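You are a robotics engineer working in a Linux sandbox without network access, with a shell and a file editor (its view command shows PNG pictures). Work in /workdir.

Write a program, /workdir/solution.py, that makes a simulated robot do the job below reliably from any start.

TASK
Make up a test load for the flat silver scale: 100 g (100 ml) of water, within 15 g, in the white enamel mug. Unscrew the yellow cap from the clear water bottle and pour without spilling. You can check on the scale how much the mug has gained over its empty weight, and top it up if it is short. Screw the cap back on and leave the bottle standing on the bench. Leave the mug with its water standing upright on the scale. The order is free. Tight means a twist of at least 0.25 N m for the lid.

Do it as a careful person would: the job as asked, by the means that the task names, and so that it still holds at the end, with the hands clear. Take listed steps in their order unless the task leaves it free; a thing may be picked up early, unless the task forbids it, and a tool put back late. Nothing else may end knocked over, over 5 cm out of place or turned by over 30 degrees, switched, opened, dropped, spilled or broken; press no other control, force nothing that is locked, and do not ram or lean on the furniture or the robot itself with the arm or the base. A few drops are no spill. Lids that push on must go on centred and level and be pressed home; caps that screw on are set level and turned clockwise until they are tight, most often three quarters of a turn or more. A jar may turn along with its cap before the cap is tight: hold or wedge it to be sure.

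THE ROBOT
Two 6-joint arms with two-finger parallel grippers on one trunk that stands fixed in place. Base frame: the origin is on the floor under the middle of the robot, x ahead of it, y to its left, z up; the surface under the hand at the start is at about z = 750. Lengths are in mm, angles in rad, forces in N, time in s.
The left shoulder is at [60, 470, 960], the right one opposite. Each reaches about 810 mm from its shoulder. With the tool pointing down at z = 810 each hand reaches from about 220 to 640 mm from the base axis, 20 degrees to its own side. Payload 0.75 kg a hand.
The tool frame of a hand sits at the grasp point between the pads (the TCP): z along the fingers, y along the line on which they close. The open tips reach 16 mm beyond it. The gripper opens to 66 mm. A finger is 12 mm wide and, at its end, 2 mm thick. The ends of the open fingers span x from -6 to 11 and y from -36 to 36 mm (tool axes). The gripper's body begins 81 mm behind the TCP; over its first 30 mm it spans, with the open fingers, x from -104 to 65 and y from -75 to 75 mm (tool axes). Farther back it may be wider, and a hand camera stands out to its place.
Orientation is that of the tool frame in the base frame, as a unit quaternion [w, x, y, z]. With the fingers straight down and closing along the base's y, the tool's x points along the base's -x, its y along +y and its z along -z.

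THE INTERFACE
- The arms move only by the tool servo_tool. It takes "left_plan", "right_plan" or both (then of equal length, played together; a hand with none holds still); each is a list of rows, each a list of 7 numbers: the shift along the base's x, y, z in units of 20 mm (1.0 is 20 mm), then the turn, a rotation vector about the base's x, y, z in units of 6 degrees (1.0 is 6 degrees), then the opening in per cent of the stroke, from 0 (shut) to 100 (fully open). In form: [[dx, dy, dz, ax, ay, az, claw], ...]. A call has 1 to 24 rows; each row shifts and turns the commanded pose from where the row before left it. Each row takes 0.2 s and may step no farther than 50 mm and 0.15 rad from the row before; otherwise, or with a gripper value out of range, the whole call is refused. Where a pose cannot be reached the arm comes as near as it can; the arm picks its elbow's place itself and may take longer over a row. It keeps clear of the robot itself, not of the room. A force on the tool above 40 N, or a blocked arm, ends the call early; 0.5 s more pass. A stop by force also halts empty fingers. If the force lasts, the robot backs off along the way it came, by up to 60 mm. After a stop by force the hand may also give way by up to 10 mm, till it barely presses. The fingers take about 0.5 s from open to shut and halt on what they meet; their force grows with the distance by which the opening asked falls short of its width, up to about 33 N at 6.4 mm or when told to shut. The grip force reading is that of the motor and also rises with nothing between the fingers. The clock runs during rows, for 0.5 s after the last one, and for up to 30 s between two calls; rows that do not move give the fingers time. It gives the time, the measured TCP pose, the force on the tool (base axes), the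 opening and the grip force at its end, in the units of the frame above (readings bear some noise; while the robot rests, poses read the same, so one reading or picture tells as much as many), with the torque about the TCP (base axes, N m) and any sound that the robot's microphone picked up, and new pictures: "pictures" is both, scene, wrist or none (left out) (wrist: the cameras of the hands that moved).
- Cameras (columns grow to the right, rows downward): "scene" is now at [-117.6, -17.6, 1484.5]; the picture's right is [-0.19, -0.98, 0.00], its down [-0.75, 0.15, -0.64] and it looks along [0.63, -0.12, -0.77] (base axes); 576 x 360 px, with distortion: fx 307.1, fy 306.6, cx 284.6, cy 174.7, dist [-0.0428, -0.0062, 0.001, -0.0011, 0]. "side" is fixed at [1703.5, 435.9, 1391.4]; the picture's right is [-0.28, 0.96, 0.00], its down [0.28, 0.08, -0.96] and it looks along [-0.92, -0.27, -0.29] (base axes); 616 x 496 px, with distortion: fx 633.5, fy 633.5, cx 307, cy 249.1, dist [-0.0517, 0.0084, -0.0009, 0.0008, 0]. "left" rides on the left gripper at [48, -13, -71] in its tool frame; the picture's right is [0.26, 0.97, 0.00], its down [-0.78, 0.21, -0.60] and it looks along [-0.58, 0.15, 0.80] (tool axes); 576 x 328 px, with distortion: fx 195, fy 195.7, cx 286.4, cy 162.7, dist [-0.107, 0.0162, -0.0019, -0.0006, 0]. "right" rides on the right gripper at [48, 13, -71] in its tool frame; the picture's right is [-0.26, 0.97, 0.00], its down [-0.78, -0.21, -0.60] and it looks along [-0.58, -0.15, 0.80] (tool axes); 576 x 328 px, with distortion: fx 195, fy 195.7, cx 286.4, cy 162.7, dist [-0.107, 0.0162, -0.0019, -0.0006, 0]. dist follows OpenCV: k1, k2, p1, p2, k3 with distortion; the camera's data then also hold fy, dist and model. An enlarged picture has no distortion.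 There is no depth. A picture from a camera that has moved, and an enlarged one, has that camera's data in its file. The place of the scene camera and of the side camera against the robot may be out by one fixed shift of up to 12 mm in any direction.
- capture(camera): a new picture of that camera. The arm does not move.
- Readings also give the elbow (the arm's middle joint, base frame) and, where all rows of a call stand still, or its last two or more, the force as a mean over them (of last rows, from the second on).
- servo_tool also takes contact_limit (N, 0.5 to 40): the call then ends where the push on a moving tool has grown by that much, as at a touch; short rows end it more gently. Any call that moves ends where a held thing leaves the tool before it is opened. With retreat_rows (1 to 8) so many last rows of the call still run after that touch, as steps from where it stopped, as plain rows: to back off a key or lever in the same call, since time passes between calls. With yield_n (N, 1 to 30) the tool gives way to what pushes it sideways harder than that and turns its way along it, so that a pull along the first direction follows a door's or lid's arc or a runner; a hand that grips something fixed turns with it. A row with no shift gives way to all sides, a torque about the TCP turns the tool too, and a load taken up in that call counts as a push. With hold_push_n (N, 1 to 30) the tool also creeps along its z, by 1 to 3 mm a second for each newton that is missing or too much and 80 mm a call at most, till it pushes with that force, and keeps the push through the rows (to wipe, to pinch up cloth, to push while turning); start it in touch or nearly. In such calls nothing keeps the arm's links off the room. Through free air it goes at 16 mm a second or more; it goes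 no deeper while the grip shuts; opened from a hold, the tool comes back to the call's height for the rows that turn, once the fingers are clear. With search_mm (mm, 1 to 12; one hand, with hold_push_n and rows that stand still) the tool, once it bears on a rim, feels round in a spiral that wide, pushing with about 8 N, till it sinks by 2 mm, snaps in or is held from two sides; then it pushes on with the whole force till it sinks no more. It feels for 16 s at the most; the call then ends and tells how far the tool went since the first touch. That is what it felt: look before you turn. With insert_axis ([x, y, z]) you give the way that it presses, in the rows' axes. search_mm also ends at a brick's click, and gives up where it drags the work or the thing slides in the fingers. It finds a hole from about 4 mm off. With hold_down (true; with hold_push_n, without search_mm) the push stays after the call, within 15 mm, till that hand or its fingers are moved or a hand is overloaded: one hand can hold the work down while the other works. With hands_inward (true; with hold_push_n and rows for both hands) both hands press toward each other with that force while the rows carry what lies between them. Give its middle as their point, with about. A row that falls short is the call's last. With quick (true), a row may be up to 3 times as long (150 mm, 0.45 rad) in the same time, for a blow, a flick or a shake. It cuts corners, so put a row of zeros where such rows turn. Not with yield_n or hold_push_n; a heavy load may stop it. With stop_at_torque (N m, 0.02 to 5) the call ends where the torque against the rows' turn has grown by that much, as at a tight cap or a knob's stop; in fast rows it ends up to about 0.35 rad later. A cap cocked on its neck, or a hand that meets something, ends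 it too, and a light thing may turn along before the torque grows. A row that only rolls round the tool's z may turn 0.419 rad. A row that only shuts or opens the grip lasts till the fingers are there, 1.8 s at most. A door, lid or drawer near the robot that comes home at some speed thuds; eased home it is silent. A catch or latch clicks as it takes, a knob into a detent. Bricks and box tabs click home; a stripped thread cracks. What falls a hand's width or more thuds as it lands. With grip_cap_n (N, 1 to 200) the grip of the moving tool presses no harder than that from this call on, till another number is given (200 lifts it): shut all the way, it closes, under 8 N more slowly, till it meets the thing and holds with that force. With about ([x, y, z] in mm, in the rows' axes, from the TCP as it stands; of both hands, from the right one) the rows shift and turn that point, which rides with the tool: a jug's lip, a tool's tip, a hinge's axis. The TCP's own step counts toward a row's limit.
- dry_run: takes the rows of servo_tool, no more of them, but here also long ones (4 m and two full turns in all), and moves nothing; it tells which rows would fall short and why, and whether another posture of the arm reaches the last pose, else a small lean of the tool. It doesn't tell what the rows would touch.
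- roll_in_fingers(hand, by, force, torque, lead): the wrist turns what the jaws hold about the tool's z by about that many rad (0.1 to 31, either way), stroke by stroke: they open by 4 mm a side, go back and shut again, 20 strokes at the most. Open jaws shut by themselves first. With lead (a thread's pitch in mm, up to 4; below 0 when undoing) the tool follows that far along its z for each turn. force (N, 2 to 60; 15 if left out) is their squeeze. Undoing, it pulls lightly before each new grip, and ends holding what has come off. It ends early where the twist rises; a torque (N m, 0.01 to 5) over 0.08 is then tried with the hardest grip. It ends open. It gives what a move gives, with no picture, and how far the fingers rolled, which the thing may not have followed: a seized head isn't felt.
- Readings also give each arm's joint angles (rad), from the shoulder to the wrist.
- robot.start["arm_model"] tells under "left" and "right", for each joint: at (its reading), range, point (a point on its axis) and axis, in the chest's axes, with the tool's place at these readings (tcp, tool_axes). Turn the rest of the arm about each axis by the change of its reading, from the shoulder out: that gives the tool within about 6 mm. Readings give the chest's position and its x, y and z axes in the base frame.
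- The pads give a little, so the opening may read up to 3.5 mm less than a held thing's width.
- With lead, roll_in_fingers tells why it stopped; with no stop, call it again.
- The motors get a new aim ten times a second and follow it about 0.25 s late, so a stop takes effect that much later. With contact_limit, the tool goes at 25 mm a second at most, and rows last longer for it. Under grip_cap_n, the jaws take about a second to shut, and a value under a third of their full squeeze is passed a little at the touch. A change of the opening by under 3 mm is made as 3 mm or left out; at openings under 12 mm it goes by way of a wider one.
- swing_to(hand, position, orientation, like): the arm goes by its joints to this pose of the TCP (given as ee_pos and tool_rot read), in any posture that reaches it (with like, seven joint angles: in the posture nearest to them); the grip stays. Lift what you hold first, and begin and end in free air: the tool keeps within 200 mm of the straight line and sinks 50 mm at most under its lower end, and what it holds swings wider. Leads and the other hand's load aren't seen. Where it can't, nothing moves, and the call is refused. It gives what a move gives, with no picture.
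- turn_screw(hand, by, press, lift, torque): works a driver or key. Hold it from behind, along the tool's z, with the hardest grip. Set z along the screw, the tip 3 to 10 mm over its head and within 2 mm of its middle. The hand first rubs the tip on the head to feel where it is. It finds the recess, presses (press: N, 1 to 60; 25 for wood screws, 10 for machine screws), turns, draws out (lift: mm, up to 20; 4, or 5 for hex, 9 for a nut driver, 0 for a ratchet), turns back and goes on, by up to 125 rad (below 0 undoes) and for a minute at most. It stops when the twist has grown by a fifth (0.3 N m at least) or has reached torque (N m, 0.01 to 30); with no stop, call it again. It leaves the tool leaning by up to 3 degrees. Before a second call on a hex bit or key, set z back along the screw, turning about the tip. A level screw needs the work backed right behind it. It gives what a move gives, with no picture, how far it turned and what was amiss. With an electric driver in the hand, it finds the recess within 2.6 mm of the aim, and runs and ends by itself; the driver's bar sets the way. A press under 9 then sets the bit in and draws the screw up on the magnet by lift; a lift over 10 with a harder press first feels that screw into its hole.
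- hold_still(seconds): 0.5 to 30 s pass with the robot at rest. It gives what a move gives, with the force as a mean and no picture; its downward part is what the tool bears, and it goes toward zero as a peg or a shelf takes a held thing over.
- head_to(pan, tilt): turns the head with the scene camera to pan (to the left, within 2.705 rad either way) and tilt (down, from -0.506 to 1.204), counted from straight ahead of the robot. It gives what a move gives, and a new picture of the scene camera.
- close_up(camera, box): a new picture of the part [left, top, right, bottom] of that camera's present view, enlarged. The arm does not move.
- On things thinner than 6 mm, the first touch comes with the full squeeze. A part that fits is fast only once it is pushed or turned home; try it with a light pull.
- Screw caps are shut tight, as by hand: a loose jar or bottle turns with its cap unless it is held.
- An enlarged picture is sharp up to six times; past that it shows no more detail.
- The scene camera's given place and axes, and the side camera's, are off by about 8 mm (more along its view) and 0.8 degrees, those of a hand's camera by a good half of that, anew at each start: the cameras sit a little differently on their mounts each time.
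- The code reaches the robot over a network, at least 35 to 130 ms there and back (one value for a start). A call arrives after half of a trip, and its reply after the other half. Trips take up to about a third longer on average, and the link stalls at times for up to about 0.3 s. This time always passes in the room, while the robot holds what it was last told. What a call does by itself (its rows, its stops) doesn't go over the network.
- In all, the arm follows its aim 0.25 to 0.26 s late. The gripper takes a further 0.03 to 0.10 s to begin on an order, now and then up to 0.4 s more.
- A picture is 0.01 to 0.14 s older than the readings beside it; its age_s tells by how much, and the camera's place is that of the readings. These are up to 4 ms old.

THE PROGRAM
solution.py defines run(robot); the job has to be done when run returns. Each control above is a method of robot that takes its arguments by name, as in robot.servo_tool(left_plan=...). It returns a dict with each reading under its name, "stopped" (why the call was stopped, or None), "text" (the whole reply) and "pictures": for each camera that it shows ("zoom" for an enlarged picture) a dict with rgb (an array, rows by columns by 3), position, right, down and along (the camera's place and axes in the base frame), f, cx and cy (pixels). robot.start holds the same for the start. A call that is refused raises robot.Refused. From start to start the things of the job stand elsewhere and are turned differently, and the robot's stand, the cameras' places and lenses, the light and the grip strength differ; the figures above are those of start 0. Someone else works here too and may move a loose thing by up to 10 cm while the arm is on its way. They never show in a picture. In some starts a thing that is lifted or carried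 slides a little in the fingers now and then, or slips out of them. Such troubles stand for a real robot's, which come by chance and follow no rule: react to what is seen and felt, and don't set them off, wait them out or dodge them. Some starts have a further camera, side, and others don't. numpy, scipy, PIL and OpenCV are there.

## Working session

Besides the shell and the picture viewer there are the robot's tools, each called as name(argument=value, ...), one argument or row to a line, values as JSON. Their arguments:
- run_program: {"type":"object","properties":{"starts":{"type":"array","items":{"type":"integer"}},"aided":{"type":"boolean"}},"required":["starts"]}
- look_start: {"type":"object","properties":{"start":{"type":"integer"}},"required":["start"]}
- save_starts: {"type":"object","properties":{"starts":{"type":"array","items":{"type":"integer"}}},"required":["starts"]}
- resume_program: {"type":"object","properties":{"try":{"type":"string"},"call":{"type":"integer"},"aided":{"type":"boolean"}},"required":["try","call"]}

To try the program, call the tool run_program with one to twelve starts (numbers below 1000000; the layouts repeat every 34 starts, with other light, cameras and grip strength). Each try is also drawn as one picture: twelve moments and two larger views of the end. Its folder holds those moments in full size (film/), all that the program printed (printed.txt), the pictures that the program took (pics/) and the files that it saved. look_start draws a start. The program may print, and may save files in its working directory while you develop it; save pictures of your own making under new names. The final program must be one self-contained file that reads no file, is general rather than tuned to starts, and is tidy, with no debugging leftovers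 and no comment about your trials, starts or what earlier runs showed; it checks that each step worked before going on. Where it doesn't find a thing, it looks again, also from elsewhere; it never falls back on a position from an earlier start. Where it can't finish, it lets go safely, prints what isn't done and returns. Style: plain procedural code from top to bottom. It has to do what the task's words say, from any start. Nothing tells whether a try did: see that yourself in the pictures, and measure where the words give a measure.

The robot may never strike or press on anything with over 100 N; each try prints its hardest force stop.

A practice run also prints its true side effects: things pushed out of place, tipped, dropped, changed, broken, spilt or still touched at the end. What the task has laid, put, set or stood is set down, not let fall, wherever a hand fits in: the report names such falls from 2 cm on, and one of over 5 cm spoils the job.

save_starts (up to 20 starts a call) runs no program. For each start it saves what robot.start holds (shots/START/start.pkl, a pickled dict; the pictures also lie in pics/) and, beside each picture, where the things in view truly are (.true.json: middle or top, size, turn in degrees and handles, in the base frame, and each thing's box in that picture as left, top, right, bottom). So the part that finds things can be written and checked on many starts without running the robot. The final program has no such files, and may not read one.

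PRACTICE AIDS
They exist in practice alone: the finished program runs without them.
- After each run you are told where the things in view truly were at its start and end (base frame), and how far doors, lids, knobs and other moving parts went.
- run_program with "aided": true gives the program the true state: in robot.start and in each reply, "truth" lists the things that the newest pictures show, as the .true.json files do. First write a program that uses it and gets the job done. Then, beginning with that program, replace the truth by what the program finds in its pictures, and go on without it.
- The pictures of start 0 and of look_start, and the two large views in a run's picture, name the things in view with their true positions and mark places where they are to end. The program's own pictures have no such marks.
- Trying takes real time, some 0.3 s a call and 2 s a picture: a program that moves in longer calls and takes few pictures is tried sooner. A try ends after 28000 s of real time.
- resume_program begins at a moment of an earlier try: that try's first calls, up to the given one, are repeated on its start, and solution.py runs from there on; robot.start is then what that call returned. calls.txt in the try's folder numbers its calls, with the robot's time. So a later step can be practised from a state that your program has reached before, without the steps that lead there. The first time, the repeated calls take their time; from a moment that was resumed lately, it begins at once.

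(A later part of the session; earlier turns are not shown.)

```bash
cd /workdir/dev; cat p2_see.py
```

```text
# ------------------------------------------------------- finding the things

WORK_AREA = (np.array([160.0, -560.0]), np.array([800.0, 520.0]))
CAP_Z = BENCH + 210  # middle of the cap on the standing bottle
RING_Z = BENCH + 200  # the yellow ring that stays on its neck
RING_RADIUS = 15.8
MUG_RADIUS = 43.0
MUG_HEIGHT = 78.0  # to the middle of its dark rim
PAN_Z = BENCH + 18
PAN = np.array([18.0, 0.0, 0.0])  # places on the scale, from its middle
DISPLAY = np.array([-86.0, 2.0, 0.0])
BUTTON = np.array([-86.0, -55.0, 0.0])
FONT = """
...+###+.......+##+......#####+.....+####.........###...+#######+....+####+...#########....#####+.....+###+..............
..#######....+####+.....#######+...#######+......+###...+#######+...+######+..#########...#######+...#######.............
.+##+..##+..+#####+....###+..###..###+.+###.....+####...+##.........##+..###........+##..###...###..###...##+............
.###...###..+#..##+....##+...+##..##+...+##.....##+##...+##........+##..............##+..###...+##..##+...+##...+###..##.
.##+...+##......##+..........+##........+##....+#+.##...###........##+.............+##...###...+##..##+...+##..+#####+##+
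.##+...+##......##+..........###.......+##+....##..##...########...##++###+........##.....##+.+##+..##+...+##+.###..+###+
.##+...+##......##+.........###......####+....##...##...#########..########+......###......#####+...###...###++##+...+##+
.##+...+##......##+.......+###.......#####...+#+...##...+##...###..###+..###.....+##+.....###+###+..+########++##....+##+
.##+...+##......##+......+###...........###..##....##..........##+.###....##+....###.....###...+##...+####+##++##.....##+
.###...+##......##+.....+###.............##++##########........##+.###....##+....##+.....##+....##+........##.+##.....##+
.###...###......##+.....###.......##+....##++##########.+++...+##+.+##....##+...+##......##+....##+.......+##.+##+...+##+
.+##+..##+......##+....###+.......###...###........##...###...###...##+..###....###......###...+##+.###..+##+..###...###+
..#######...+#########.#########+.+########........##...+#######+...+######+....###......+########...#######...+########+
...#####....+########+.#########+...#####+.........##....+#####+.....+####+.....###.......+#####+.....####+.....+###..##+
.....................................................................................................................+##+
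...............................................................................................................###...###.
...............................................................................................................+###+###+.
................................................................................................................+#####+..
"""  # the display's signs, 1 mm to a character


def circle(radius, z=0.0, count=60):
    angle = np.arange(count) * 2 * np.pi / count
    return np.c_[radius * np.cos(angle), radius * np.sin(angle), np.full(count, z)]


LEVEL = np.eye(3)[:2]
LOOSE_CAP = np.vstack([circle(14.5, 6.3), circle(15.9, 4.8), circle(15.9, -6.5)])
CAP_SHAPE = np.vstack([LOOSE_CAP, circle(RING_RADIUS, -14)])  # with the ring under it


def warmth(rgb):
    """Under 0.1 on enamel and steel, about 0.25 on wood and 0.7 on the cap."""
    return (rgb[..., 0] - rgb[..., 2]) / (rgb[..., 0] + rgb[..., 2] + 10)


def is_yellow(rgb):
    red, green, blue = np.moveaxis(rgb, -1, 0)
    return (green - blue > 0.26 * (green + blue + 20)) & (green > 0.55 * red) & (red > green)


def mean_over(image, offsets, step):
    """For each cell of a grid, the mean of an image over these offsets from it."""
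    cells = np.round(offsets[:, :2] / step).astype(int)
    reach_ = np.abs(cells).max()
    kernel = np.zeros((2 * reach_ + 1,) * 2, np.float32)
    np.add.at(kernel, tuple((cells + reach_).T), 1 / len(cells))
    return cv2.filter2D(image.astype(np.float32), -1, kernel, borderType=cv2.BORDER_CONSTANT)


def best_of(score, points):
    cell = np.unravel_index(score.argmax(), score.shape)
    return points[cell], float(score[cell])


def box_means(mask, pixels, halves):
    """The means of a mask over squares round pixels."""
    total = cv2.integral(mask.astype(np.float32))
    low, high = [np.clip(pixels + 0.5 + sign * halves[..., None], 0, mask.shape[::-1]).astype(np.float32) for sign in (-1, 1)]
    sums = [cv2.remap(total, a[..., 0], b[..., 1], cv2.INTER_LINEAR, borderMode=cv2.BORDER_REPLICATE)
            for a in (low, high) for b in (low, high)]
    return (sums[0] - sums[1] - sums[2] + sums[3]) / (2 * halves) ** 2


def find_cap(views, area=WORK_AREA):
    """Where the views agree on a yellow spot of the cap's size at its height, and how well."""
    points = grid(area[0] - 40, area[1] + 40, 2.0, CAP_Z - 3)
    score = np.zeros(points.shape[:2])
    for view in views:
        pixels = np.nan_to_num(project(view, points), nan=-999)
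        per_mm = view["focal"][0] / np.linalg.norm(points - view["place"], axis=2)
        yellow = is_yellow(view["rgb"].astype(np.float32))
        inside, near, far = [box_means(yellow, pixels, half * per_mm) for half in (11, 21, 33)]
        around = (33 ** 2 * far - 21 ** 2 * near) / (33 ** 2 - 21 ** 2)
        clear = box_means(view["rgb"].max(2) > 70, pixels, 11 * per_mm) > 0.85
        score += clear * (inside * (1 - around) ** 2 - 2 * np.maximum(0.35 - inside, 0))
    spot, strength = best_of(cv2.GaussianBlur(score, (0, 0), 1.5), points)
    return at(spot, CAP_Z), strength


def fit_yellow(view, point, shape, free):
    """Shift a yellow shape along the free axes to its outline in a view; also gives the share that fits."""
    yellow = cv2.morphologyEx(is_yellow(view["rgb"].astype(np.float32)).astype(np.uint8), cv2.MORPH_OPEN, np.ones((3, 3)))
    ways = circle(1, count=48)[:, :2].T
    for margin in (14, 6, 3):
        outline = project(view, point + shape)
        if np.isnan(outline).any():
            return point, 0.0
        per_mm = view["focal"][0] / ((point - view["place"]) @ view["axes"][:, 2])
        limit = (outline @ ways).max(0) + margin * per_mm
        extents = np.argwhere(yellow)[:, ::-1] @ ways
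        extents = extents[(extents < limit).all(1)]
        if len(extents) < 30:
            return point, 0.0
        seen = extents.max(0)
        used = seen < limit - 2
        if used.sum() < 12:
            continue
        fit = least_squares(lambda x: ((project(view, point + x @ free + shape) @ ways).max(0) - seen)[used] / per_mm,
                            np.zeros(len(free)), loss="cauchy", f_scale=margin / 8)
        point = point + fit.x @ free
    misses = ((project(view, point + shape) @ ways).max(0) - seen) / per_mm
    return point, float((np.abs(misses) < max(1.0, 1.2 / per_mm)).mean())


def find_mug(views, z, area=WORK_AREA):
    """Where the views show the mug's dark rim at height z, and how well."""
    points = grid(area[0] - 60, area[1] + 60, 1.5, z)
    rim = circle(MUG_RADIUS - 0.5, count=180)
    score = np.zeros(points.shape[:2])
    for view in views:
        grey = np.log(colours(view, points).mean(2) + 10)
        closed = cv2.morphologyEx(grey, cv2.MORPH_CLOSE, cv2.getStructuringElement(cv2.MORPH_ELLIPSE, (9, 9)))
        line = np.clip((closed - grey) / 0.4, 0, 1) * (closed > np.log(60))
        beside = np.maximum(mean_over(line, rim * 0.8, 1.5), mean_over(line, rim * 1.2, 1.5))
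        score += np.maximum(mean_over(line, rim, 1.5) - beside, 0) ** 2
    spot, strength = best_of(score, points)
    return spot, strength ** 0.5


def fit_rim(view, point):
    """Shift the mug's rim on to its dark line in a view; also gives the share that fits."""
    ways = circle(1, count=72)
    for span in (12, 6):
        radii = MUG_RADIUS + np.arange(-span, span, 0.25)
        grey = cv2.GaussianBlur(colours(view, point + ways[:, None] * radii[:, None]).mean(2), (11, 1), 3)
        clear = (np.minimum(grey[:, 0], grey[:, -1]) > 1.3 * grey.min(1)) & (grey.min(1) > 3)
        spots = (point + ways * radii[grey.argmin(1), None])[clear, :2]
        if len(spots) < 20:
            return point, 0.0
        fit = least_squares(lambda x: np.linalg.norm(spots - x[:2], axis=1) - x[2], [*point[:2], MUG_RADIUS],
                            loss="cauchy")
        size = np.clip(fit.x[2] / MUG_RADIUS, 0.9, 1.1)
        point = view["place"] + (at(fit.x, point[2]) - view["place"]) / size
    return point, float((np.abs(fit.fun) < 1.5).sum() / len(ways) * (abs(size - 1) < 0.06))


def find_handle(views, mug):
    """The yaw at which the views show a pale bar beside the mug's rim."""
    points = mug - 11 * UP + circle(1, count=72)[:, None] * np.array([54.0, 57, 60, 63])[:, None]
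    score = np.zeros(72)
    for view in views:
        blue = np.log(colours(view, points)[..., 2] + 5).mean(1)
        beside = np.array([np.roll(blue, 3), np.roll(blue, -3)])
        score += np.clip(blue - beside.max(0), 0, 0.2) * (beside.min(0) > np.log(35))
    return 5 * DEG * (np.roll(score, 1) + score + np.roll(score, -1)).argmax()


def find_scale(views, area=WORK_AREA):
    """The middle of the scale's top, its yaw and how well its grey outline and dark button show."""
    points = grid(area[0] - 130, area[1] + 130, 2.0, PAN_Z)
    steps, darks, weights = np.zeros((2,) + points.shape[:2]), 0, 0
    for view in views:
        rgb = colours(view, points)
        grey = rgb.mean(2)
        sight = view["place"] - points
        clear = cv2.morphologyEx((grey > 45).astype(np.uint8), cv2.MORPH_CLOSE, np.ones((13, 13)))
        weight = cv2.erode(clear, np.ones((7, 7))) * np.clip(sight[..., 2] / np.linalg.norm(sight, axis=2), 0, 1) ** 2
        steps += np.clip(np.gradient(cv2.GaussianBlur(warmth(rgb), (0, 0), 1.2)), -0.03, 0.03) / 0.03 * weight
        darks += np.clip(1 - grey / (mean_over(grey, circle(14), 2.0) + 1), 0, 0.4) / 0.4 * weight
        weights += weight
    steps, darks = steps / (weights + 0.15), darks / (weights + 0.15)
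    along = np.linspace(-1, 1, 60)
    ends, sides = np.c_[np.full(60, 110), 70 * along, 0 * along], np.c_[95 * along, np.full(60, 85), 0 * along]
    best = (None, 0.0, -1.0)
    for yaw in np.arange(-30, 31, 2) * DEG:
        R = turn(UP * yaw)
        score = mean_over(darks, (BUTTON + circle(5)) @ R.T, 2.0)
        for edge, normal in ((ends, R[:2, 0]), (sides, R[:2, 1])):
            across = np.tensordot(normal, steps, 1)
            score += mean_over(across, edge @ R.T, 2.0) - mean_over(across, -edge @ R.T, 2.0)
        spot, strength = best_of(score, points)
        if strength > best[2]:
            best = (spot, yaw, strength)
    return best


def fit_ring(view, point):
    """Shift the yellow ring of the open neck, level, on to its outer edge in a view; also gives the share that fits."""
    ways = circle(1, count=72)
    cells = grid(point[:2] - 45, point[:2] + 45, 0.5, point[2])
    yellow = is_yellow(colours(view, cells))
    point = best_of(mean_over(yellow, circle(RING_RADIUS - 0.8), 0.5) - mean_over(yellow, circle(10), 0.5), cells)[0]
    radii = RING_RADIUS + np.arange(-3, 3, 0.1)
    for _ in range(2):
        yellow = is_yellow(colours(view, point + ways[:, None] * radii[:, None])).astype(np.uint8)
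        yellow = cv2.morphologyEx(yellow, cv2.MORPH_OPEN, np.ones((1, 7)))
        clear = yellow.any(1) & (yellow[:, -1] == 0)
        spots = (point + ways * radii[::-1][yellow[:, ::-1].argmax(1), None])[clear, :2]
        if len(spots) < 15:
            return point, 0.0
        fit = least_squares(lambda x: np.linalg.norm(spots - x, axis=1) - RING_RADIUS, point[:2], loss="cauchy", f_scale=0.3)
        point = at(fit.x, point[2])
    return point, float((np.abs(fit.fun) < 0.5).sum() / len(ways))


def is_wood(rgb):
    return (warmth(rgb) > 0.14) & ~is_yellow(rgb)


def read_display(view, scale, yaw):
    """The grams that the scale shows in a view, or None."""
    cells = grid((-36, -64), (36, 64), 0.5, 0)[::-1, ::-1] + DISPLAY
    ink = -cv2.GaussianBlur(colours(view, scale + cells @ turn(UP * yaw).T).mean(2), (0, 0), 0.8)
    font = np.array([[".+#".index(mark) for mark in row] for row in FONT.split()], np.float32)
    fits = [cv2.matchTemplate(ink, sign, cv2.TM_CCOEFF_NORMED)
            for sign in np.hsplit(cv2.GaussianBlur(cv2.resize(font, None, fx=2, fy=2), (0, 0), 0.8), 11)]
    digits = np.array([cv2.dilate(fit, np.ones((7, 5))) for fit in fits[:10]])
    places = [np.roll(digits, shift, axis=2) for shift in (34, 57, 79)]
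    row, column = np.unravel_index((2 * fits[10] + places[0].max(0)).argmax(), fits[10].shape)
    text = ""
    for place in places:
        second, best = np.sort(place[:, row, column])[-2:]
        if best < 0.55:
            break
        if best < 0.75 or best - second < 0.03:
            return None
        text = str(place[:, row, column].argmax()) + text
    return int(text) if text and fits[10][row, column] > 0.7 else None
```

```bash
cd /workdir/dev; cat p3_plan.py
```

```text
# ------------------------------------------------------------------ planning

def block(low, high):
    sides = [np.linspace(a, b, int((b - a) / 30) + 2) for a, b in zip(low, high)]
    return np.stack(np.meshgrid(*sides), -1).reshape(-1, 3)


HAND_SHAPE = np.vstack([block((-8, -36, -45), (11, 36, 16)), block((-22, -58, -81), (22, 58, -45)),
                        block((-40, -76, -115), (40, 76, -81)), block((40, -30, -115), (66, 30, -60)),
                        block((-140, -30, -160), (-40, 30, -81)), block((-45, -45, -200), (45, 45, -115))])
GRIP_Z = BENCH + 100  # where the left hand holds the bottle
GRIP_AHEAD = 5.0  # the bottle's axis lies this far beyond the TCP, in the middle of the pads
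LIP = np.array([GRIP_Z - CAP_Z - 3, -11, GRIP_AHEAD])  # the bottle's lip, in that hand's axes
THINGS = {}  # cap, mug (the middle of its rim), handle, scale, scale yaw, and the views that showed them


def gap(points, skip=()):
    """How far points lie from the known things: upright blocks with a middle, yaw, half sides, rounding and top."""
    blocks = [("robot", np.zeros(3), 0, (170, 590), 0, 835), ("room", np.zeros(3), 0, (3000, 3000), 0, BENCH),
              ("room", np.array([0, 1660, 0]), 0, (3000, 1000), 0, 3000)]
    if "cap" not in THINGS:
        blocks.append(("room", np.array([600, 0, 0]), 0, (400, 480), 0, CAP_Z + 8))
    else:
        cap, mug = THINGS["cap"], THINGS["mug"]
        blocks += [("bottle", cap, 0, (0, 0), 33, CAP_Z - 45), ("bottle", cap, 0, (0, 0), 20, CAP_Z + 8),
                   ("scale", THINGS["scale"], THINGS["scale yaw"], (105, 80), 5, PAN_Z + 4),
                   ("mug", mug, 0, (0, 0), MUG_RADIUS + 1, mug[2] + 2),
                   ("handle", mug + heading(THINGS["handle"]) * 58, THINGS["handle"], (10, 0), 8, mug[2] - 5)]
    gaps = []
    for name, middle, yaw, half, rounding, top in blocks:
        if name not in skip:
            local = (points - middle) @ np.c_[heading(yaw), heading(yaw + 90 * DEG)]
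            aside = np.linalg.norm(np.maximum(np.abs(local) - half, 0), axis=-1) - rounding
            gaps.append(np.maximum(aside, points[..., 2] - top))
    return np.min(gaps, axis=0)


def room(hand, q, skip=()):
    """How near the hand and the forearm come to the known things."""
    p, R, _, joints = forward(hand, q + ERRORS[hand][:6])
    forearm = np.linspace(joints[2], joints[4], 8)
    return min(gap(p + HAND_SHAPE @ R.T, skip).min(), gap(forearm, skip).min() - 40)


def slack(hand, poses, skip=(), span=600):
    """The least margin in room, stretch and joint range that poses leave, in mm and 40 at most."""
    least = 40.0
    for p, R in poses:
        q = posture(hand, p, R)
        if q is None:
            return -99.0
        stretch = norm(p - WRIST * R[:, 2] - ARMS[hand]["points"][1])
        spare = np.abs(ARMS[hand]["range"] - q[:, None]).min() / DEG
        least = min(least, room(hand, q, skip), (span - stretch) / 2, (stretch - 130) / 2, 2 * spare)
    return least


def backed(pose_, by):
    """A pose drawn back along its fingers."""
    return pose_[0] - by * pose_[1][:, 2], pose_[1]


def raised(pose_, by):
    return pose_[0] + by * UP, pose_[1]


def free_spots(low, high, radius, skip):
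    """Places in an area where the bench lies bare for this radius round them."""
    spots = grid(low, high, 15.0, BENCH).reshape(-1, 3)
    points = spots[:, None] + np.vstack([circle(radius, count=16), circle(radius / 2, count=8)])
    bare = np.any([is_wood(colours(view, points)) for view in THINGS["views"]], axis=0)
    for place in THINGS["places seen"]:
        bare |= np.linalg.norm((points - place)[..., :2], axis=2) < 80
    return spots[(bare.mean(1) > 0.9) & (gap(spots + UP, skip + ("room",)) > radius)]


def rim_grip(hand, mug, tilt, side, offset):
    """The pose that pinches a mug's rim on one side; offset turns the hand away from its arm's line."""
    p = mug
    for _ in range(3):
        R = tool(bearing(hand, p) + offset, tilt)
        p = mug + side * (MUG_RADIUS - 2) * R[:, 1] - UP * 14 * np.cos(tilt) ** 2
    return p, R


def plan_mug(hands, goal):
    """The best way to carry the mug's rim to a goal: its margin, the hand, and the poses to take and leave it."""
    mug, handle, best = THINGS["mug"], heading(THINGS["handle"]), (-99.0, None, None, None)
    way = gap(np.linspace(mug, goal, 20), ("mug", "handle", "scale", "room", "robot")).min() - 65
    for hand in hands:
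        for tilt in np.array([0, 15, 25, 35, 45]) * DEG:
            offsets = np.arange(-75, 76, 15) * DEG if tilt == 0 else [0.0]
            for side in (1, -1):
                takes, leaves = [], []
                for offset in offsets:
                    take, leave = [rim_grip(hand, place, tilt, side, offset) for place in (mug, goal)]
                    from_handle = np.arccos(np.clip(side * take[1][:, 1] @ handle, -1, 1)) / DEG
                    for options, end, limit in ((takes, take, from_handle - 30), (leaves, leave, 99)):
                        margin = slack(hand, [end, raised(end, 55), backed(end, 85)], ("mug", "handle"))
                        options.append((min(margin, limit) - 2 * abs(offset), end))
                first, take = max(takes, key=lambda option: option[0])
                toward_robot = [-(leave[1] @ take[1].T @ handle)[0] for _, leave in leaves]
                last, leave = leaves[np.argmax([option[0] for option in leaves] - 3 * np.array(toward_robot))]
                if min(first, last, way) - 5 * tilt > best[0]:
                    between = slack(hand, line(hand, raised(take, 45), raised(leave, 35), [0.25, 0.5, 0.75]),
                                    ("mug", "handle"))
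                    margin = min(first, last, way, between) - 5 * tilt
                    best = max(best, (margin, hand, take, leave), key=lambda plan: plan[0])
    return best


def plan_relay():
    """How the right hand brings the mug within the left one's reach."""
    spots = free_spots((340, -160), (540, 100), 80, ("mug", "handle"))
    if not len(spots):
        return -99.0, None, None, None
    far = np.max([np.linalg.norm(spots - ARMS[hand]["points"][1], axis=1) for hand in HANDS], axis=0)
    crowded = np.maximum(160 - gap(spots + 100 * UP, ("mug", "handle", "scale", "room", "robot")), 0)
    return plan_mug(["right"], spots[(far + crowded).argmin()] + MUG_HEIGHT * UP)


def cap_grip(cap, tilt=0.0, roll=0.0):
    return cap + 4 * UP, tool(bearing("right", cap), tilt, roll)


def plan_bottle(goal):
    """The best way to carry the bottle by its cap to a goal: its margin and the hand's tilt."""
    options = []
    for tilt in np.array([0, 15, 30, 45, 55, 70]) * DEG:
        ends = [cap_grip(place, tilt) for place in (THINGS["cap"], goal)]
        poses = [raised(end, 30) for end in ends] + [backed(end, 60) for end in ends]
        options.append((slack("right", poses, ("bottle",), span=590) - 5 * tilt, tilt))
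    return max(options)


def side_grip(cap, offset):
    """The pose in which the left hand holds the standing bottle."""
    return backed((at(cap, GRIP_Z), tool(bearing("left", cap) + offset, 90 * DEG)), GRIP_AHEAD)


def side_slack(cap):
    """The margin with which both hands can work on a bottle at this place, and the left one's offset."""
    above = slack("right", [raised(cap_grip(cap), 50)], ("bottle",), span=610)
    options = []
    for offset in np.array([0, -12, 12, 24]) * DEG:
        hold = side_grip(cap, offset)
        beside = slack("left", [hold, backed(hold, 70)], ("bottle", "scale", "room"), span=500)
        options.append((min(above, beside) - 10 * abs(offset), offset))
    return max(options)


def plan_stand():
    """Where the bottle should stand for both hands to work on it."""
    cap = THINGS["cap"]
    options = [(side_slack(cap)[0] + 8, cap)]
    for spot in free_spots((290, -150), (430, 30), 50, ("bottle",)):
        if norm(spot - ARMS["left"]["points"][1]) < 710 and norm(spot - ARMS["right"]["points"][1]) < 580:
            way = gap(np.linspace(at(cap, BENCH + 15), spot + 15 * UP, 20), ("bottle", "room")).min() - 20
            options.append((min(side_slack(at(spot, CAP_Z))[0], way) - norm(spot - cap) / 100, at(spot, CAP_Z)))
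    margin, stand = max(options, key=lambda option: option[0])
    if margin < 5:
        raise Stuck("there is no free place where both hands can work on the bottle")
    return stand


def pouring(yaw, tip):
    """The left hand's pose with the bottle's lip over the mug, tipped by so many degrees."""
    R = tool(yaw, 90 * DEG, tip * DEG)
    back = np.interp(tip, [0, 35, 90], [100, 15, 8])
    height = np.interp(tip, [0, 35, 45, 60, 90], [245, 135, 110, 65, 35])
    return THINGS["mug"] + heading(yaw + 90 * DEG) * back + UP * height - R @ LIP, R


def plan_pour():
    """The left hand's yaw for pouring; the bottle lies on the far side, clear of the display."""
    options = []
    for yaw in np.arange(-85, 31, 5) * DEG:
        poses = [pouring(yaw, tip) for tip in (0, 45, 70, 98)]
        foot = gap(np.array([p + R[:, 0] * (GRIP_Z - BENCH) for p, R in poses]), ("bottle",)).min() - 10
        offset = yaw - bearing("left", poses[2][0])
        options.append((min(slack("left", poses, ("bottle",), span=500), foot) - 10 * abs(offset), yaw))
    margin, yaw = max(options)
    if margin < 0:
        raise Stuck("the left hand cannot pour over the mug")
    return yaw


def watching(point, nearer=0.0, higher=0.0):
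    """A pose from which the right hand's camera sees a point on the scale past the cap in its fingers."""
    yaw = bearing("right", display())
    shoulder = ARMS["right"]["points"][1]
    p = shoulder + heading(yaw) * (min(norm((display() - shoulder)[:2]) - 190, 590) + nearer) + higher * UP
    tilt = 45 * DEG
    for _ in range(3):
        sight = point - p - tool(yaw, tilt) @ [48, 0, -71]
        tilt = np.arctan2(sight @ heading(yaw), -sight[2]) - 9 * DEG
    return p, tool(yaw, tilt)


def display():
    return THINGS["scale"] + turn(UP * THINGS["scale yaw"]) @ DISPLAY


def pan():
    """Where the mug's rim belongs; a little off the middle where the left hand needs room to pass it."""
    middle = THINGS["scale"] + turn(UP * THINGS["scale yaw"]) @ PAN
    return middle + heading(25 * DEG) * np.interp(middle[1], [80, 160], [18, 0]) + MUG_HEIGHT * UP
```

```bash
cd /workdir/dev; cat p4_task.py
```

```text
# ------------------------------------------------- getting about and looking

STATIONS = [(330, 300, 1030, -10, -10, 0), (420, 250, 1020, -45, -23, 0), (470, 130, 1030, -40, 5, -60),
            (335, 50, 1020, -57, -5, -110), (390, 75, 1020, -50, 0, 70), (450, 110, 1030, -75, 25, 0),
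            (250, 300, 1140, -45, -15, 0)]  # x, y, z, yaw, tilt and roll of the left hand; the right one mirrors them


def travel(robot, hand, p, R):
    """Swing through free air to a pose, rising over what is in the way."""
    start, goal = angles(hand), posture(hand, p, R)
    if goal is None:
        raise Stuck("the %s hand cannot reach %s" % (hand, np.round(p)))
    ends = [(forward(hand, q)[0], room(hand, q)) for q in (start, goal)]
    rise, routes = np.array([0, -DEG, 0, 0, 0, 0]), []
    for first, last in sorted(itertools.product((0, 10, 20, 35), repeat=2), key=sum):
        stops = [start, start + first * rise, goal + last * rise, goal]
        spare = min(room(hand, q) - min(35, *[gap_ + 0.3 * norm(forward(hand, q)[0] - end) for end, gap_ in ends])
                    for a, b in zip(stops, stops[1:]) for q in np.linspace(a, b, int(norm(b - a) / 0.06) + 1))
        routes.append((spare, stops))
        if spare > -5:
            break
    stops = max(routes, key=lambda route: route[0])[1]
    for a, b in zip(stops, stops[1:]):
        if norm(b - a) > 0:
            swing(robot, hand, b, speed=220)


def park(robot, hand):
    """Hold a hand high on its own side, fingers down."""
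    spot = np.array([320, 400 if hand == "left" else -400, 1060.0])
    travel(robot, hand, spot, tool(bearing(hand, spot)))


def survey(robot):
    """Pictures of the bench from both hands and the head, each time from somewhat elsewhere."""
    NOW["surveys"] = NOW.get("surveys", -1) + 1
    views, shift = [], NOW["surveys"] % 3 * np.array([-20, 20, 15])
    for hand, side in zip(HANDS, (1, -1)):
        for x, y, z, yaw, tilt, roll in STATIONS:
            station = (shift + [x, y, z]) * [1.0, side, 1], tool(yaw * side * DEG, tilt * DEG, roll * side * DEG)
            if posture(hand, *station) is not None:
                travel(robot, hand, *station)
                views.append(look(robot, hand))
        park(robot, hand)
    return views + [look(robot, "scene")]


def calibrate_arms(robot):
    """Returns the views that it used."""
    views = []
    for _ in range(3):
        views = views[-15:] + survey(robot)
        if calibrate(views):
            NOW["calibrated"] = True
            return renewed(views[-15:])
    raise Stuck("the cameras could not be calibrated on the bench")


def find_things(robot, views=None):
    """Find the bottle, the mug and the scale, in a new survey if need be."""
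    for _ in range(3):
        THINGS.clear()
        views = views or survey(robot)
        cap, cap_strength = find_cap(views)
        scale, yaw, scale_strength = find_scale(views)
        mug, mug_strength = max((find_mug(views, z + MUG_HEIGHT) for z in (BENCH, PAN_Z)), key=lambda found: found[1])
        if cap_strength > 1.9 and scale_strength > 2 and mug_strength > 0.5:
            THINGS.update({"cap": cap, "mug": mug, "handle": find_handle(views, mug), "scale": scale,
                           "scale yaw": yaw, "views": views, "places seen": [cap, mug]})
            return
        views = None
    raise Stuck("the bottle, the mug and the scale were not all found")


def spot_mug(robot, hand):
    """Measure the mug with a hand's camera; returns how far it is from where it was thought to be."""
    view, old = look(robot, hand), THINGS["mug"]
    mug, share = fit_rim(view, find_mug([view], old[2], (old[:2] - 30, old[:2] + 30))[0])
    if share < 0.25 or norm(mug - old) > 25:
        raise Stuck("the mug is not where it was")
    THINGS["mug"] = mug
    return mug - old


def spot_cap(robot, hand):
    """Measure the cap on the standing bottle with a hand's camera."""
    old = THINGS["cap"]
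    cap, share = fit_yellow(look_close(robot, hand, old, 45), old, CAP_SHAPE, LEVEL)
    if share < 0.3 or norm(cap - old) > 20:
        raise Stuck("the bottle is not where it was")
    if hand == "left":  # from below, its camera tells the direction better than the distance
        ahead = pose(hand)[1][:, 2]
        cap = at(cap + ahead * ((old - cap) @ ahead), CAP_Z)
    THINGS["cap"] = cap


# ------------------------------------------------------- arranging the things

def take_hold(robot, hand, name, least, most):
    """Shut the fingers on a thing that is so many mm wide."""
    if not least < grip(robot, hand, 0) < most:
        raise Stuck("the %s hand did not get hold of the %s" % (hand, name))
    HELD[hand] = {"name": name, "width": width(hand), "rest": pose(hand)}


def set_down(robot, hand, p, R):
    """Lower what a hand holds till it stands, with the tool at about this pose."""
    reach(robot, hand, p + 22 * UP, R, speed=70, within=6)
    stalls = 0
    for _ in range(16):
        before = pose(hand)[0][2]
        move(robot, hand, at(p, before - 5), R, speed=25)
        after = pose(hand)[0][2]
        stalls = stalls + 1 if before - after < 2 else 0
        if stalls >= (2 if after < p[2] + 8 else 4):
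            return
    raise Stuck("the %s hand found nothing to set its load on" % hand)


def release(robot, hand, opening):
    HELD.pop(hand, None)
    grip(robot, hand, opening)


def withdraw(robot, hand, by):
    """Draw a hand back along its fingers."""
    here = pose(hand)
    reach(robot, hand, *backed(here, by), speed=70, within=8)


def carry(robot, hand, leave, lift):
    """Lift what a hand holds, take it over and set it down."""
    start = pose(hand)
    height = max(start[0][2], leave[0][2]) + lift
    for p, R in (start, leave):
        reach(robot, hand, at(p, height), R, speed=80, within=6)
    set_down(robot, hand, *leave)


def move_mug(robot, hand, take, leave):
    """Carry the mug by its rim from one pose of the hand to another."""
    grip(robot, hand, 44)
    travel(robot, hand, *backed(take, 85))
    for back in (80, 40):
        reach(robot, hand, *backed(take, back), speed=70, within=4)
        take = take[0] + spot_mug(robot, hand), take[1]
    reach(robot, hand, *take, speed=50, within=2)
    take_hold(robot, hand, "mug", 1, 10)
    carry(robot, hand, leave, 22)
    release(robot, hand, 36)
    spin = leave[1] @ take[1].T
    THINGS["mug"] = leave[0] + spin @ (THINGS["mug"] - take[0])
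    THINGS["handle"] += turn_of(spin)[2]
    reach(robot, hand, *backed(leave, 70), speed=70, within=6)
    spot_mug(robot, hand)
    park(robot, hand)


def take_cap(robot, tilt, roll):
    """Bring the right hand to the cap on the bottle and grip it."""
    grip(robot, "right", 56)
    travel(robot, "right", *backed(cap_grip(THINGS["cap"], tilt, roll), 60))
    for back in (55, 30):
        reach(robot, "right", *backed(cap_grip(THINGS["cap"], tilt, roll), back), speed=70)
        spot_cap(robot, "right")
    reach(robot, "right", *cap_grip(THINGS["cap"], tilt, roll), speed=50, within=1.5)
    take_hold(robot, "right", "cap", 26, 35)


def move_bottle(robot, goal):
    """Carry the shut bottle by its cap."""
    margin, tilt = plan_bottle(goal)
    if margin < 0:
        raise Stuck("the right hand cannot carry the bottle")
    take_cap(robot, tilt, 0)
    carry(robot, "right", cap_grip(goal, tilt), 22)
    release(robot, "right", 56)
    THINGS["cap"] = goal
    reach(robot, "right", *backed(cap_grip(goal, tilt), 55), speed=70, within=6)
    spot_cap(robot, "right")
    park(robot, "right")


def arrange(robot):
    """Get the mug on to the scale and the bottle to where both hands can work on it."""
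    for _ in range(5):
        if norm(THINGS["mug"] - pan()) < 22:
            stand = plan_stand()
            if norm(stand - THINGS["cap"]) > 1:
                move_bottle(robot, stand)
            return
        plan = plan_mug(HANDS, pan())
        if plan[0] < 15:
            plan = max(plan, plan_relay(), key=lambda option: option[0])
        aside = np.array([335, -400, CAP_Z])
        if plan[0] < 10 and norm(THINGS["cap"] - aside) > 100:
            spots = free_spots(aside[:2] - 45, aside[:2] + 90, 50, ("bottle",))
            if len(spots):
                move_bottle(robot, at(min(spots, key=lambda spot: norm(spot - aside)), CAP_Z))
                continue
        if plan[0] < 0:
            break
        move_mug(robot, *plan[1:])
    raise Stuck("there is no way to bring the mug to the scale")


# -------------------------------------------------------------------- the cap

def hold_bottle(robot):
    """Grip the standing bottle round its waist with the left hand."""
    offset = side_slack(THINGS["cap"])[1]
    grip(robot, "left", 66)
    travel(robot, "left", *raised(backed(side_grip(THINGS["cap"], offset), 70), 110))
    for back in (70, 55):
        reach(robot, "left", *backed(side_grip(THINGS["cap"], offset), back), speed=70, within=2.5)
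        spot_cap(robot, "left")
    reach(robot, "left", *backed(side_grip(THINGS["cap"], offset), 48), speed=40, within=1.5)
    reach(robot, "left", *side_grip(THINGS["cap"], offset), speed=35, within=2)
    take_hold(robot, "left", "bottle", 50, 64)


def unscrew(robot):
    """Leaves the cap in the right hand, above the neck."""
    for _ in range(3):
        take_cap(robot, 0, 158 * DEG)
        NOW["shut"] = False
        twist(robot, -316 * DEG)
        p, R = pose("right")
        before = p[2] - pose("left")[0][2]
        move(robot, "right", p + 25 * UP, R, speed=30)
        if pose("right")[0][2] - pose("left")[0][2] > before + 14:
            reach(robot, "right", p + 55 * UP, R, speed=70, within=8)
            return
        move(robot, "right", *backed(pose("right"), -15), speed=30)
        release(robot, "right", 56)
        withdraw(robot, "right", 50)
    raise Stuck("the cap did not come off")


def spot_ring(robot, R):
    """Measure the open neck with the right hand's camera, past the cap in its fingers."""
    for _ in range(3):
        old = at(THINGS["cap"], RING_Z)
        reach(robot, "right", old + 52 * UP - 34 * R[:, 0], R, speed=70)
        ring, share = fit_ring(look_close(robot, "right", old, 45), old)
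        if share > 0.3:
            THINGS["cap"] = at(ring, CAP_Z)
            if norm(ring - old) < 8:
                return
    raise Stuck("the bottle's neck was not found")


def seat_cap(robot, R):
    """Set the cap on the neck; says whether it sank over it."""
    spot_ring(robot, R)
    p, axes = pose("right")
    guess = p + 4 * axes[:, 2]
    cap, share = fit_yellow(look_close(robot, "right", guess, 26), guess, LOOSE_CAP, np.eye(3))
    if share < 0.4:
        raise Stuck("the cap does not sit right in the fingers")
    goal = THINGS["cap"] + 2.4 * UP - R @ axes.T @ (cap - p)
    reach(robot, "right", goal + 28 * UP, R, speed=50)
    reach(robot, "right", goal + 14 * UP, R, speed=40, within=0.8)
    for height in (6, 1, -2):
        move(robot, "right", goal + height * UP, R, speed=20)
    send(robot, "right", [np.r_[-2 * UP, 0, 0, 0]] * 2)
    return pose("right")[0][2] < goal[2] + 3


def tighten(robot):
    """Turn the cap clockwise till it is tight or the wrist is at its end; returns the turn and whether it is tight."""
    first = angles("right")[5]
    twist(robot, 250 * DEG, stop_at_torque=0.35)
    while True:
        tight = abs(NOW["right_ft_torque"][2]) > 0.55
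        if tight or angles("right")[5] > 162 * DEG:
            return angles("right")[5] - first, tight
        twist(robot, 6 * DEG)


def screw_on(robot):
    """Put the cap in the right hand on the bottle, which stands in the left one, and tighten it."""
    release(robot, "left", 66)
    R = tool(bearing("right", THINGS["cap"]), 0, -156 * DEG)
    travel(robot, "right", THINGS["cap"] + 50 * UP - 34 * R[:, 0], R)
    spot_ring(robot, R)
    reach(robot, "left", *backed((at(THINGS["cap"], GRIP_Z), pose("left")[1]), GRIP_AHEAD), speed=30, within=2)
    take_hold(robot, "left", "bottle", 50, 64)
    for _ in range(6):
        if seat_cap(robot, R):
            seated = pose("right")[0][2]
            turned, tight = tighten(robot)
            if turned > 200 * DEG and (tight or pose("right")[0][2] < seated - 2):
                break
            twist(robot, -turned)
        reach(robot, "right", pose("right")[0] + 35 * UP, R, speed=40, within=8)
    else:
        raise Stuck("the cap did not go on the neck")
    for _ in range(3):
        release(robot, "right", 56)
        reach(robot, "right", *backed(pose("right"), 50), speed=70, within=8)
        spot_cap(robot, "right")
        if tight:
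            NOW["shut"] = True
            return
        take_cap(robot, 0, -156 * DEG)
        tight = tighten(robot)[1]
    raise Stuck("the cap did not get tight")


# ------------------------------------------------------------------ the water

def read_scale(robot):
    return read_display(look_close(robot, "right", display(), 45), THINGS["scale"], THINGS["scale yaw"])


def weigh(robot):
    """The scale's reading once it is steady."""
    last = None
    for attempt in range(12):
        grams = read_scale(robot)
        if grams is None:
            reach(robot, "right", *watching(display(), nearer=(25, -25, 0)[attempt % 3]), within=10)
        elif last is not None and abs(grams - last) <= 1:
            return grams
        else:
            act(robot.hold_still, seconds=1.2)
        last = grams
    raise Stuck("the scale cannot be read")


def tip_over(robot, yaw, start, end):
    """Tip the bottle smoothly from one angle to another."""
    tips = start + (end - start) * eased(int(abs(end - start) / 3) + 1)
    follow(robot, "left", trace("left", [pouring(yaw, tip) for tip in tips]))


def run_water(robot, yaw, tip, grams, target):
    """Tip the bottle on, step by step, till the scale is about to show the target; returns the last angle."""
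    first, rate, then = grams, 0.0, NOW["clock"]
    while grams + 3 + 0.8 * rate < target and tip < 100:
        wanted = np.clip((target - grams) / 6, 2.5, 9)  # g/s
        if grams < first + 2 and target - grams > 70:
            tip += 3 if tip < 54 else 1.5
        else:
            tip += max(wanted / 20 + 0.04 * (wanted - rate), -0.5)
        move(robot, "left", *pouring(yaw, tip), speed=60)
        new = read_scale(robot)
        if new is None or not -4 < new - grams < 40:
            break
        grams, rate, then = new, (new - grams) / (NOW["clock"] - then), NOW["clock"]
    move(robot, "left", *pouring(yaw, tip - 10), speed=200)
    return tip


def fill_mug(robot, yaw):
    """Pour from the bottle, upright beside the mug, till the mug has gained enough."""
    mug = THINGS["mug"]
    travel(robot, "right", *watching(mug, higher=110))
    seen, strength = find_mug([look(robot, "right"), look(robot, "scene")], mug[2], (mug[:2] - 50, mug[:2] + 50))
    if strength > 0.5 and norm(seen - mug) > 18:
        raise Stuck("the mug is not where it was")
    reach(robot, "right", *watching(display()), within=10)
    grams = weigh(robot)
    if grams < 30:
        raise Stuck("the mug does not rest on the scale")
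    empty, tip = NOW.setdefault("empty", grams), 0
    try:
        for _ in range(8):
            NOW["gained"] = grams - empty
            if NOW["gained"] > WATER - 8:
                return
            if tip >= 90:
                break
            start = max(tip + 7, 30)
            tip_over(robot, yaw, tip, start)
            tip = run_water(robot, yaw, start, grams, empty + WATER) - 10
            grams = weigh(robot)
        raise Stuck("no more water came")
    finally:
        if "left" in HELD:
            tip_over(robot, yaw, tip, 0)


def pour(robot):
    """Take the open bottle to the mug, fill that, and stand the bottle back in the open hand."""
    rest, yaw = HELD["left"]["rest"], plan_pour()
    park(robot, "right")
    try:
        reach(robot, "left", *raised(rest, 135), speed=70, within=10)
        reach(robot, "left", *pouring(yaw, 0), speed=100, within=10)
        fill_mug(robot, yaw)
    finally:
        park(robot, "right")
        if "left" in HELD:
            reach(robot, "left", *raised(rest, 135), speed=100, within=10)
            set_down(robot, "left", *rest)


# -------------------------------------------------------------------- the job

def clear_hands(robot):
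    """Set down what the hands hold, open them and take them away."""
    for hand in ("right", "left"):
        if hand in HELD and norm(pose(hand)[0] - HELD[hand]["rest"][0]) > 12:
            p, R = HELD[hand]["rest"]
            reach(robot, hand, at(p, max(pose(hand)[0][2], p[2] + 22)), R, speed=70, within=10)
            set_down(robot, hand, p, R)
        release(robot, hand, 66 if width(hand) > 45 else 46)
        if "cap" in THINGS and room(hand, angles(hand)) < 30:
            withdraw(robot, hand, 70)
            reach(robot, hand, *raised(pose(hand), max(0, 960 - pose(hand)[0][2])), within=15)
        park(robot, hand)


def check(robot):
    """See that the cap is on the standing bottle, and weigh the mug with the hands clear."""
    travel(robot, "right", *backed(cap_grip(THINGS["cap"]), 60))
    spot_cap(robot, "right")
    travel(robot, "right", *raised(watching(display()), 60))
    NOW["gained"] = weigh(robot) - NOW["empty"]
    park(robot, "right")
    if NOW["gained"] < -20:
        raise Stuck("the mug does not rest on the scale")


def do_job(robot):
    """Look at the bench anew and do whatever is still to do."""
    clear_hands(robot)
    find_things(robot, None if NOW["calibrated"] else calibrate_arms(robot))
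    arrange(robot)
    short = NOW["gained"] < WATER - 10
    if short or not NOW["shut"]:
        hold_bottle(robot)
        unscrew(robot)
        try:
            if short:
                pour(robot)
        finally:
            screw_on(robot)
        clear_hands(robot)
    check(robot)
    if NOW["gained"] < WATER - 10:
        raise Stuck("the mug is short of water")


def run(robot):
    set_up_arms(robot.start)
    THINGS.clear()
    NOW.update(calibrated=False, shut=True, gained=0)
    for _ in range(6):
        try:
            do_job(robot)
            print("The mug on the scale has gained %d g, and the bottle stands shut." % NOW["gained"])
            if NOW["gained"] > WATER + 15:
                print("Not done: that is too much water.")
            return
        except (Stuck, robot.Refused) as trouble:
            print("Trouble:", trouble)
    try:
        clear_hands(robot)
    except (Stuck, robot.Refused) as trouble:
        print("The hands could not be cleared:", trouble)
    print("Not done: the mug has gained %d g of %d, and the bottle is %s."
          % (NOW["gained"], WATER, "shut" if NOW["shut"] else "not shut"))
```

```bash
cd /workdir/dev; cat devrun.py; cat L.sh; cat lib.py; cat t36.py; cat x1.py
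```

```text
import pickle, time, traceback, functools
np.set_printoptions(precision=1,suppress=True,linewidth=220)
LOGF=open('log.txt','a');DEPTH=[0];CALLS=[0];TRUE={}
def log(*a):
    print('%4d %4.0f'%(CALLS[0],NOW.get('clock',0)),' '*DEPTH[0],*a,file=LOGF,flush=True)
def short(x):
    if isinstance(x,np.ndarray): return str(x) if x.ndim==1 else '[tilt%.0f]'%(np.arccos(np.clip(-x[2,2],-1,1))/DEG) if x.shape==(3,3) else '[..]'
    if isinstance(x,(float,np.floating)): return '%.2f'%x
    if isinstance(x,tuple): return '('+' '.join(short(y) for y in x)+')'
    if isinstance(x,(list,dict)): return '..'
    return str(x) if isinstance(x,(str,int,bool,np.bool_)) or x is None else ''
def save(name):
    pickle.dump(dict(ARMS=ARMS,ERRORS=ERRORS,HELD=HELD,THINGS={k:v for k,v in THINGS.items() if k!='views'},extra={k:NOW[k] for k in('empty','surveys','calibrated','shut','gained') if k in NOW}),open('%s.pkl'%name,'wb'))
def load(robot,run_,name):
    K=pickle.load(open('/workdir/runs/%s/%s.pkl'%(run_,name),'rb'));ARMS.update(K['ARMS']);ERRORS.update(K['ERRORS']);HELD.update(K['HELD']);THINGS.update(K['THINGS']);NOW.update(robot.start);NOW.update(K['extra'])
    import glob
    THINGS['views']=pickle.load(open(sorted(glob.glob('/workdir/runs/%s/views*.pkl'%run_))[-1],'rb'))['views']
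def note_truth(T):
    out=[]
    for t in T or []:
        if t['name'] in ('water bottle','lid','enamel mug','fruit scale'):
            v=np.r_[t['centre'],t.get('yaw',0),t.get('tilt',0)]
            if t['name'] not in TRUE or np.abs(TRUE[t['name']]-v)[[0,1,2,4]].max()>1.5:
                TRUE[t['name']]=v;out.append('%s %s y%d t%d'%(t['name'].split()[-1],v[:3].astype(int),v[3],v[4]))
    if out: log('   TRUTH',' | '.join(out))
class Spy:
    def __init__(s,robot): s.r=robot;s.start=robot.start;s.Refused=robot.Refused
    def __getattr__(s,n):
        def f(**k):
            r=getattr(s.r,n)(**k);CALLS[0]+=1
            if r.get('stopped'): log('   STOP',r['stopped'][:260])
            for l in r['text'].split('\n'):
                if 'sound' in l or 'heard' in l or 'short' in l: log('   TEXT',l[:200])
            if r.get('pictures'): note_truth(r.get('truth'))
            return r
        return f
def wrap(name,enter=True,state=False,keep=False,shot=False):
    f=globals()[name]
    def g(*a,**k):
        args=' '.join(short(x) for x in a)
        if keep: save('%s_%d'%(name,CALLS[0]))
        if enter: log('>',name,args)
        DEPTH[0]+=1
        try: r=f(*a,**k)
        except Exception as e:
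            DEPTH[0]-=1;log('!',name,type(e).__name__,e);raise
        DEPTH[0]-=1
        extra=''
        if state:
            h=a[1] if len(a)>1 and isinstance(a[1],str) else 'right';p,R=pose(h)
            extra='@%s w%.1f F%s T%.2f'%(p,width(h),np.array(NOW[h+'_wrist_force']).round(),NOW[h+'_ft_torque'][2])
        if not enter or state or r is not None: log('=',name,'' if enter else args,'->',short(r),extra)
        if shot and AIDED[0]: a[0].capture(camera='scene')
        return r
    globals()[name]=g
AIDED=[False]
for n in 'arrange move_mug move_bottle hold_bottle unscrew pour fill_mug screw_on clear_hands check'.split(): wrap(n,keep=True)
for n in 'take_cap survey calibrate_arms park run_water spot_ring'.split(): wrap(n)
for n in 'set_down take_hold release'.split(): wrap(n,enter=False,state=True,shot=True)
for n in 'twist seat_cap tighten'.split(): wrap(n,enter=False,state=True)
for n in 'find_cap find_scale find_handle plan_mug plan_bottle plan_stand plan_pour spot_mug fit_rim fit_ring read_scale weigh'.split(): wrap(n,enter=False)
_fy=fit_yellow
def fit_yellow(view,point,shape,free):
    r=_fy(view,point,shape,free)
    if 'cap' in THINGS: log('= fit_yellow',view['camera'],r[0],'%.2f'%r[1],r[0]-point)
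    return r
_fm=find_mug
def find_mug(views,*a):
    r=_fm(views,*a)
    if len(views)>1: log('= find_mug',short(r),THINGS.get('mug',''))
    return r
_reach=reach
def reach(robot,hand,p,R,**k):
    c=CALLS[0]
    try: _reach(robot,hand,p,R,**k)
    finally:
        if CALLS[0]-c>4 or norm(pose(hand)[0]-p)>k.get('within',3): log('  reach',hand,p,'calls',CALLS[0]-c,'miss',pose(hand)[0]-p,'F',np.array(NOW[hand+'_wrist_force']).round())
_cal=calibrate
def calibrate(views):
    r=_cal(views);log('cal',r,NOW.get('cal'),*[ERRORS[h]*([57.3]*6+[1]*3+[57.3]*3) for h in HANDS]);return r
_fc=find_cap
def find_cap(views):
    pickle.dump(dict(ARMS=ARMS,ERRORS=ERRORS,views=views,truth=dict(TRUE)),open('views%04d.pkl'%CALLS[0],'wb'))
    return _fc(views)
_rs=read_scale
def read_scale(robot):
    r=_rs(robot)
    if 'left' in HELD:
        NOW['n']=NOW.get('n',0)+1
        if NOW['n'] in (2,12,20):
            p,R=pose('left');V=[look_close(robot,'left',p+R@[-100,0,5],50),look(robot,'right')]
            pickle.dump(dict(ARMS=ARMS,ERRORS=ERRORS,views=V,truth=dict(TRUE),pose=(p,R)),open('neck%04d.pkl'%CALLS[0],'wb'))
    if 'water bottle' in TRUE and 'left' in HELD: p,R=pose('left');NOW['rel']=R.T@(TRUE['water bottle'][:3]-p)
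    return r
_rw=run_water
def run_water(*a):
    r=_rw(*a);log('bottle in hand',NOW.get('rel'));return r
_run=run
def run(robot):
    AIDED[0]=bool(robot.start.get('truth'));note_truth(robot.start.get('truth'))
    try: (globals().get('resume') or _run)(Spy(robot))
    except Exception: log(traceback.format_exc());print(traceback.format_exc()[-300:])
#!/bin/bash
# compact log
grep -v "^  File\|^    [a-z~^]\|^ *[~^]*$\|> park\|= survey\|> survey\|calibrate_arms\|fit_rim" /workdir/runs/$1/log.txt | awk '/> run_water/{w=1;print;next} /= run_water/{w=0;print o;o=""} w&&/read_scale/{o=o" "$NF;next} w&&/TRUTH/{next} {print}' | sed 's/   */ /g; s/\[ /[/g' | cut -c1-${2:-170}
from common import *
import time,sys,os
for f in ('p1_core.py','p2_see.py','p3_plan.py','p4_task.py'): exec(open('/workdir/dev/'+f).read())
def use(run):
    K=pickle.load(open(sorted(glob.glob(f'/workdir/runs/{run}/views*.pkl'))[0],'rb'));ARMS.update(K['ARMS']);ERRORS.update(K['ERRORS']);return K
def view_at(run,n,near):
    f=glob.glob(f'/workdir/runs/{run}/pics/{n:03d}_*.png')[0];p=loadpic(f);hand=f.split('_')[-1][:-4]
    if hand=='zoom': hand=near
    if hand=='scene': return view_of(p,'scene',None)
    first=ARMS[hand]['first picture']
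    A0=np.array([first[k] for k in('right','down','along')]).T;A=np.array([p[k] for k in('right','down','along')]).T
    R=Ro.from_matrix(A@A0.T@ARMS[hand]['tool']).as_matrix();pp=p['position']-R@ARMS[hand]['tool'].T@(first['position']-ARMS[hand]['tcp'])
    e=ERRORS[hand].copy();ERRORS[hand]=e*0;q=posture(hand,pp,R);ERRORS[hand]=e
    return view_of(p,hand,q)
from lib import *
RING=np.vstack([circle(RING_RADIUS,2),circle(RING_RADIUS,-4)])
def fit_neck(view,p,R):
    """coarse"""
    arc=circle(RING_RADIUS,count=36)
    arc=arc[arc[:,0]>-3]
    arc=np.c_[0*arc[:,0],arc[:,1],-arc[:,0]]
    shifts=np.array(list(itertools.product(np.arange(-12,36,1.5),np.arange(-4,5,1.5),np.arange(-30,31,1.5))))
    pts=shifts[:,None]+[-100,0,5]
    on,out=[is_yellow(colours(view,p+(pts+arc*k+[d,0,0])@R.T)).mean(1) for k,d in((0.97,0),(1.2,-2))]
    s=on-out
    return shifts[s>s.max()-0.06].mean(0),s.max()
for f in sorted(glob.glob(f'../runs/022*/neck*.pkl')):
    K=pickle.load(open(f,'rb'));p,R=K['pose'];v=K['views'][0]
    shape=RING[:,[2,0,1]]*[-1,1,1]@R.T;out=[]
    for d in ([0,0,0],[-16,0,0],[0,0,18],[-12,0,-18]):
        c=p+R@(np.array([-100,0,5])+d)
        for _ in range(2): c,sh=fit_yellow(v,c,shape,np.eye(3))
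        out.append('%s %.2f'%(R.T@(c-p)-[-100,0,5],sh))
    t=time.time();r=fit_neck(v,p,R)
    print(f[12:-4],*out,'| %s %.2f %.1fs'%(*r,time.time()-t))

def resume(robot):
    load(robot,'022_start22','screw_on_260')
    release(robot, "left", 66)
    R = tool(bearing("right", THINGS["cap"]), 0, -156 * DEG)
    travel(robot, "right", THINGS["cap"] + 50 * UP - 34 * R[:, 0], R)
    spot_ring(robot, R)
    reach(robot, "left", *backed((at(THINGS["cap"], GRIP_Z), pose("left")[1]), GRIP_AHEAD), speed=30, within=2)
    take_hold(robot, "left", "bottle", 50, 64)
    spot_ring(robot, R)
    old=at(THINGS['cap'],RING_Z);home=old + 52 * UP - 34 * R[:, 0];b=bearing('right',old)
    for k in range(2):
      for name,d in [('out',heading(b)),('in',-heading(b)),('ccw',heading(b+90*DEG)),('cw',-heading(b+90*DEG)),('up',UP),('down',-UP*.6)]:
        reach(robot,'right',home+20*d,R,speed=70,within=6)
        move(robot,'right',home,R,speed=70)
        r=robot.capture(camera='scene');T={t['name']:np.array(t['centre']) for t in r['truth'] if 'centre' in t}
        v=look_close(robot,'right',old,45);ring,sh=globals()['fit_ring'](v,old)
        e=ring-old;l=T.get('lid',np.zeros(3))-pose('right')[0]
        log('from',name,'radial %.1f tang %.1f'%(e@heading(b),e@heading(b+90*DEG)),'pos',pose('right')[0]-home,'lid-hand radial %.1f tang %.1f z %.1f'%(l@heading(b),l@heading(b+90*DEG),l[2]))
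    for h in (52,42,62):
      for back in (34,24,14,44):
        reach(robot,'right',old+h*UP-back*R[:,0],R,speed=70)
        v=look_close(robot,'right',old,45);ring,sh=globals()['fit_ring'](v,old);e=ring-old
        log('from h',h,back,'radial %.1f tang %.1f'%(e@heading(b),e@heading(b+90*DEG)),sh)
```

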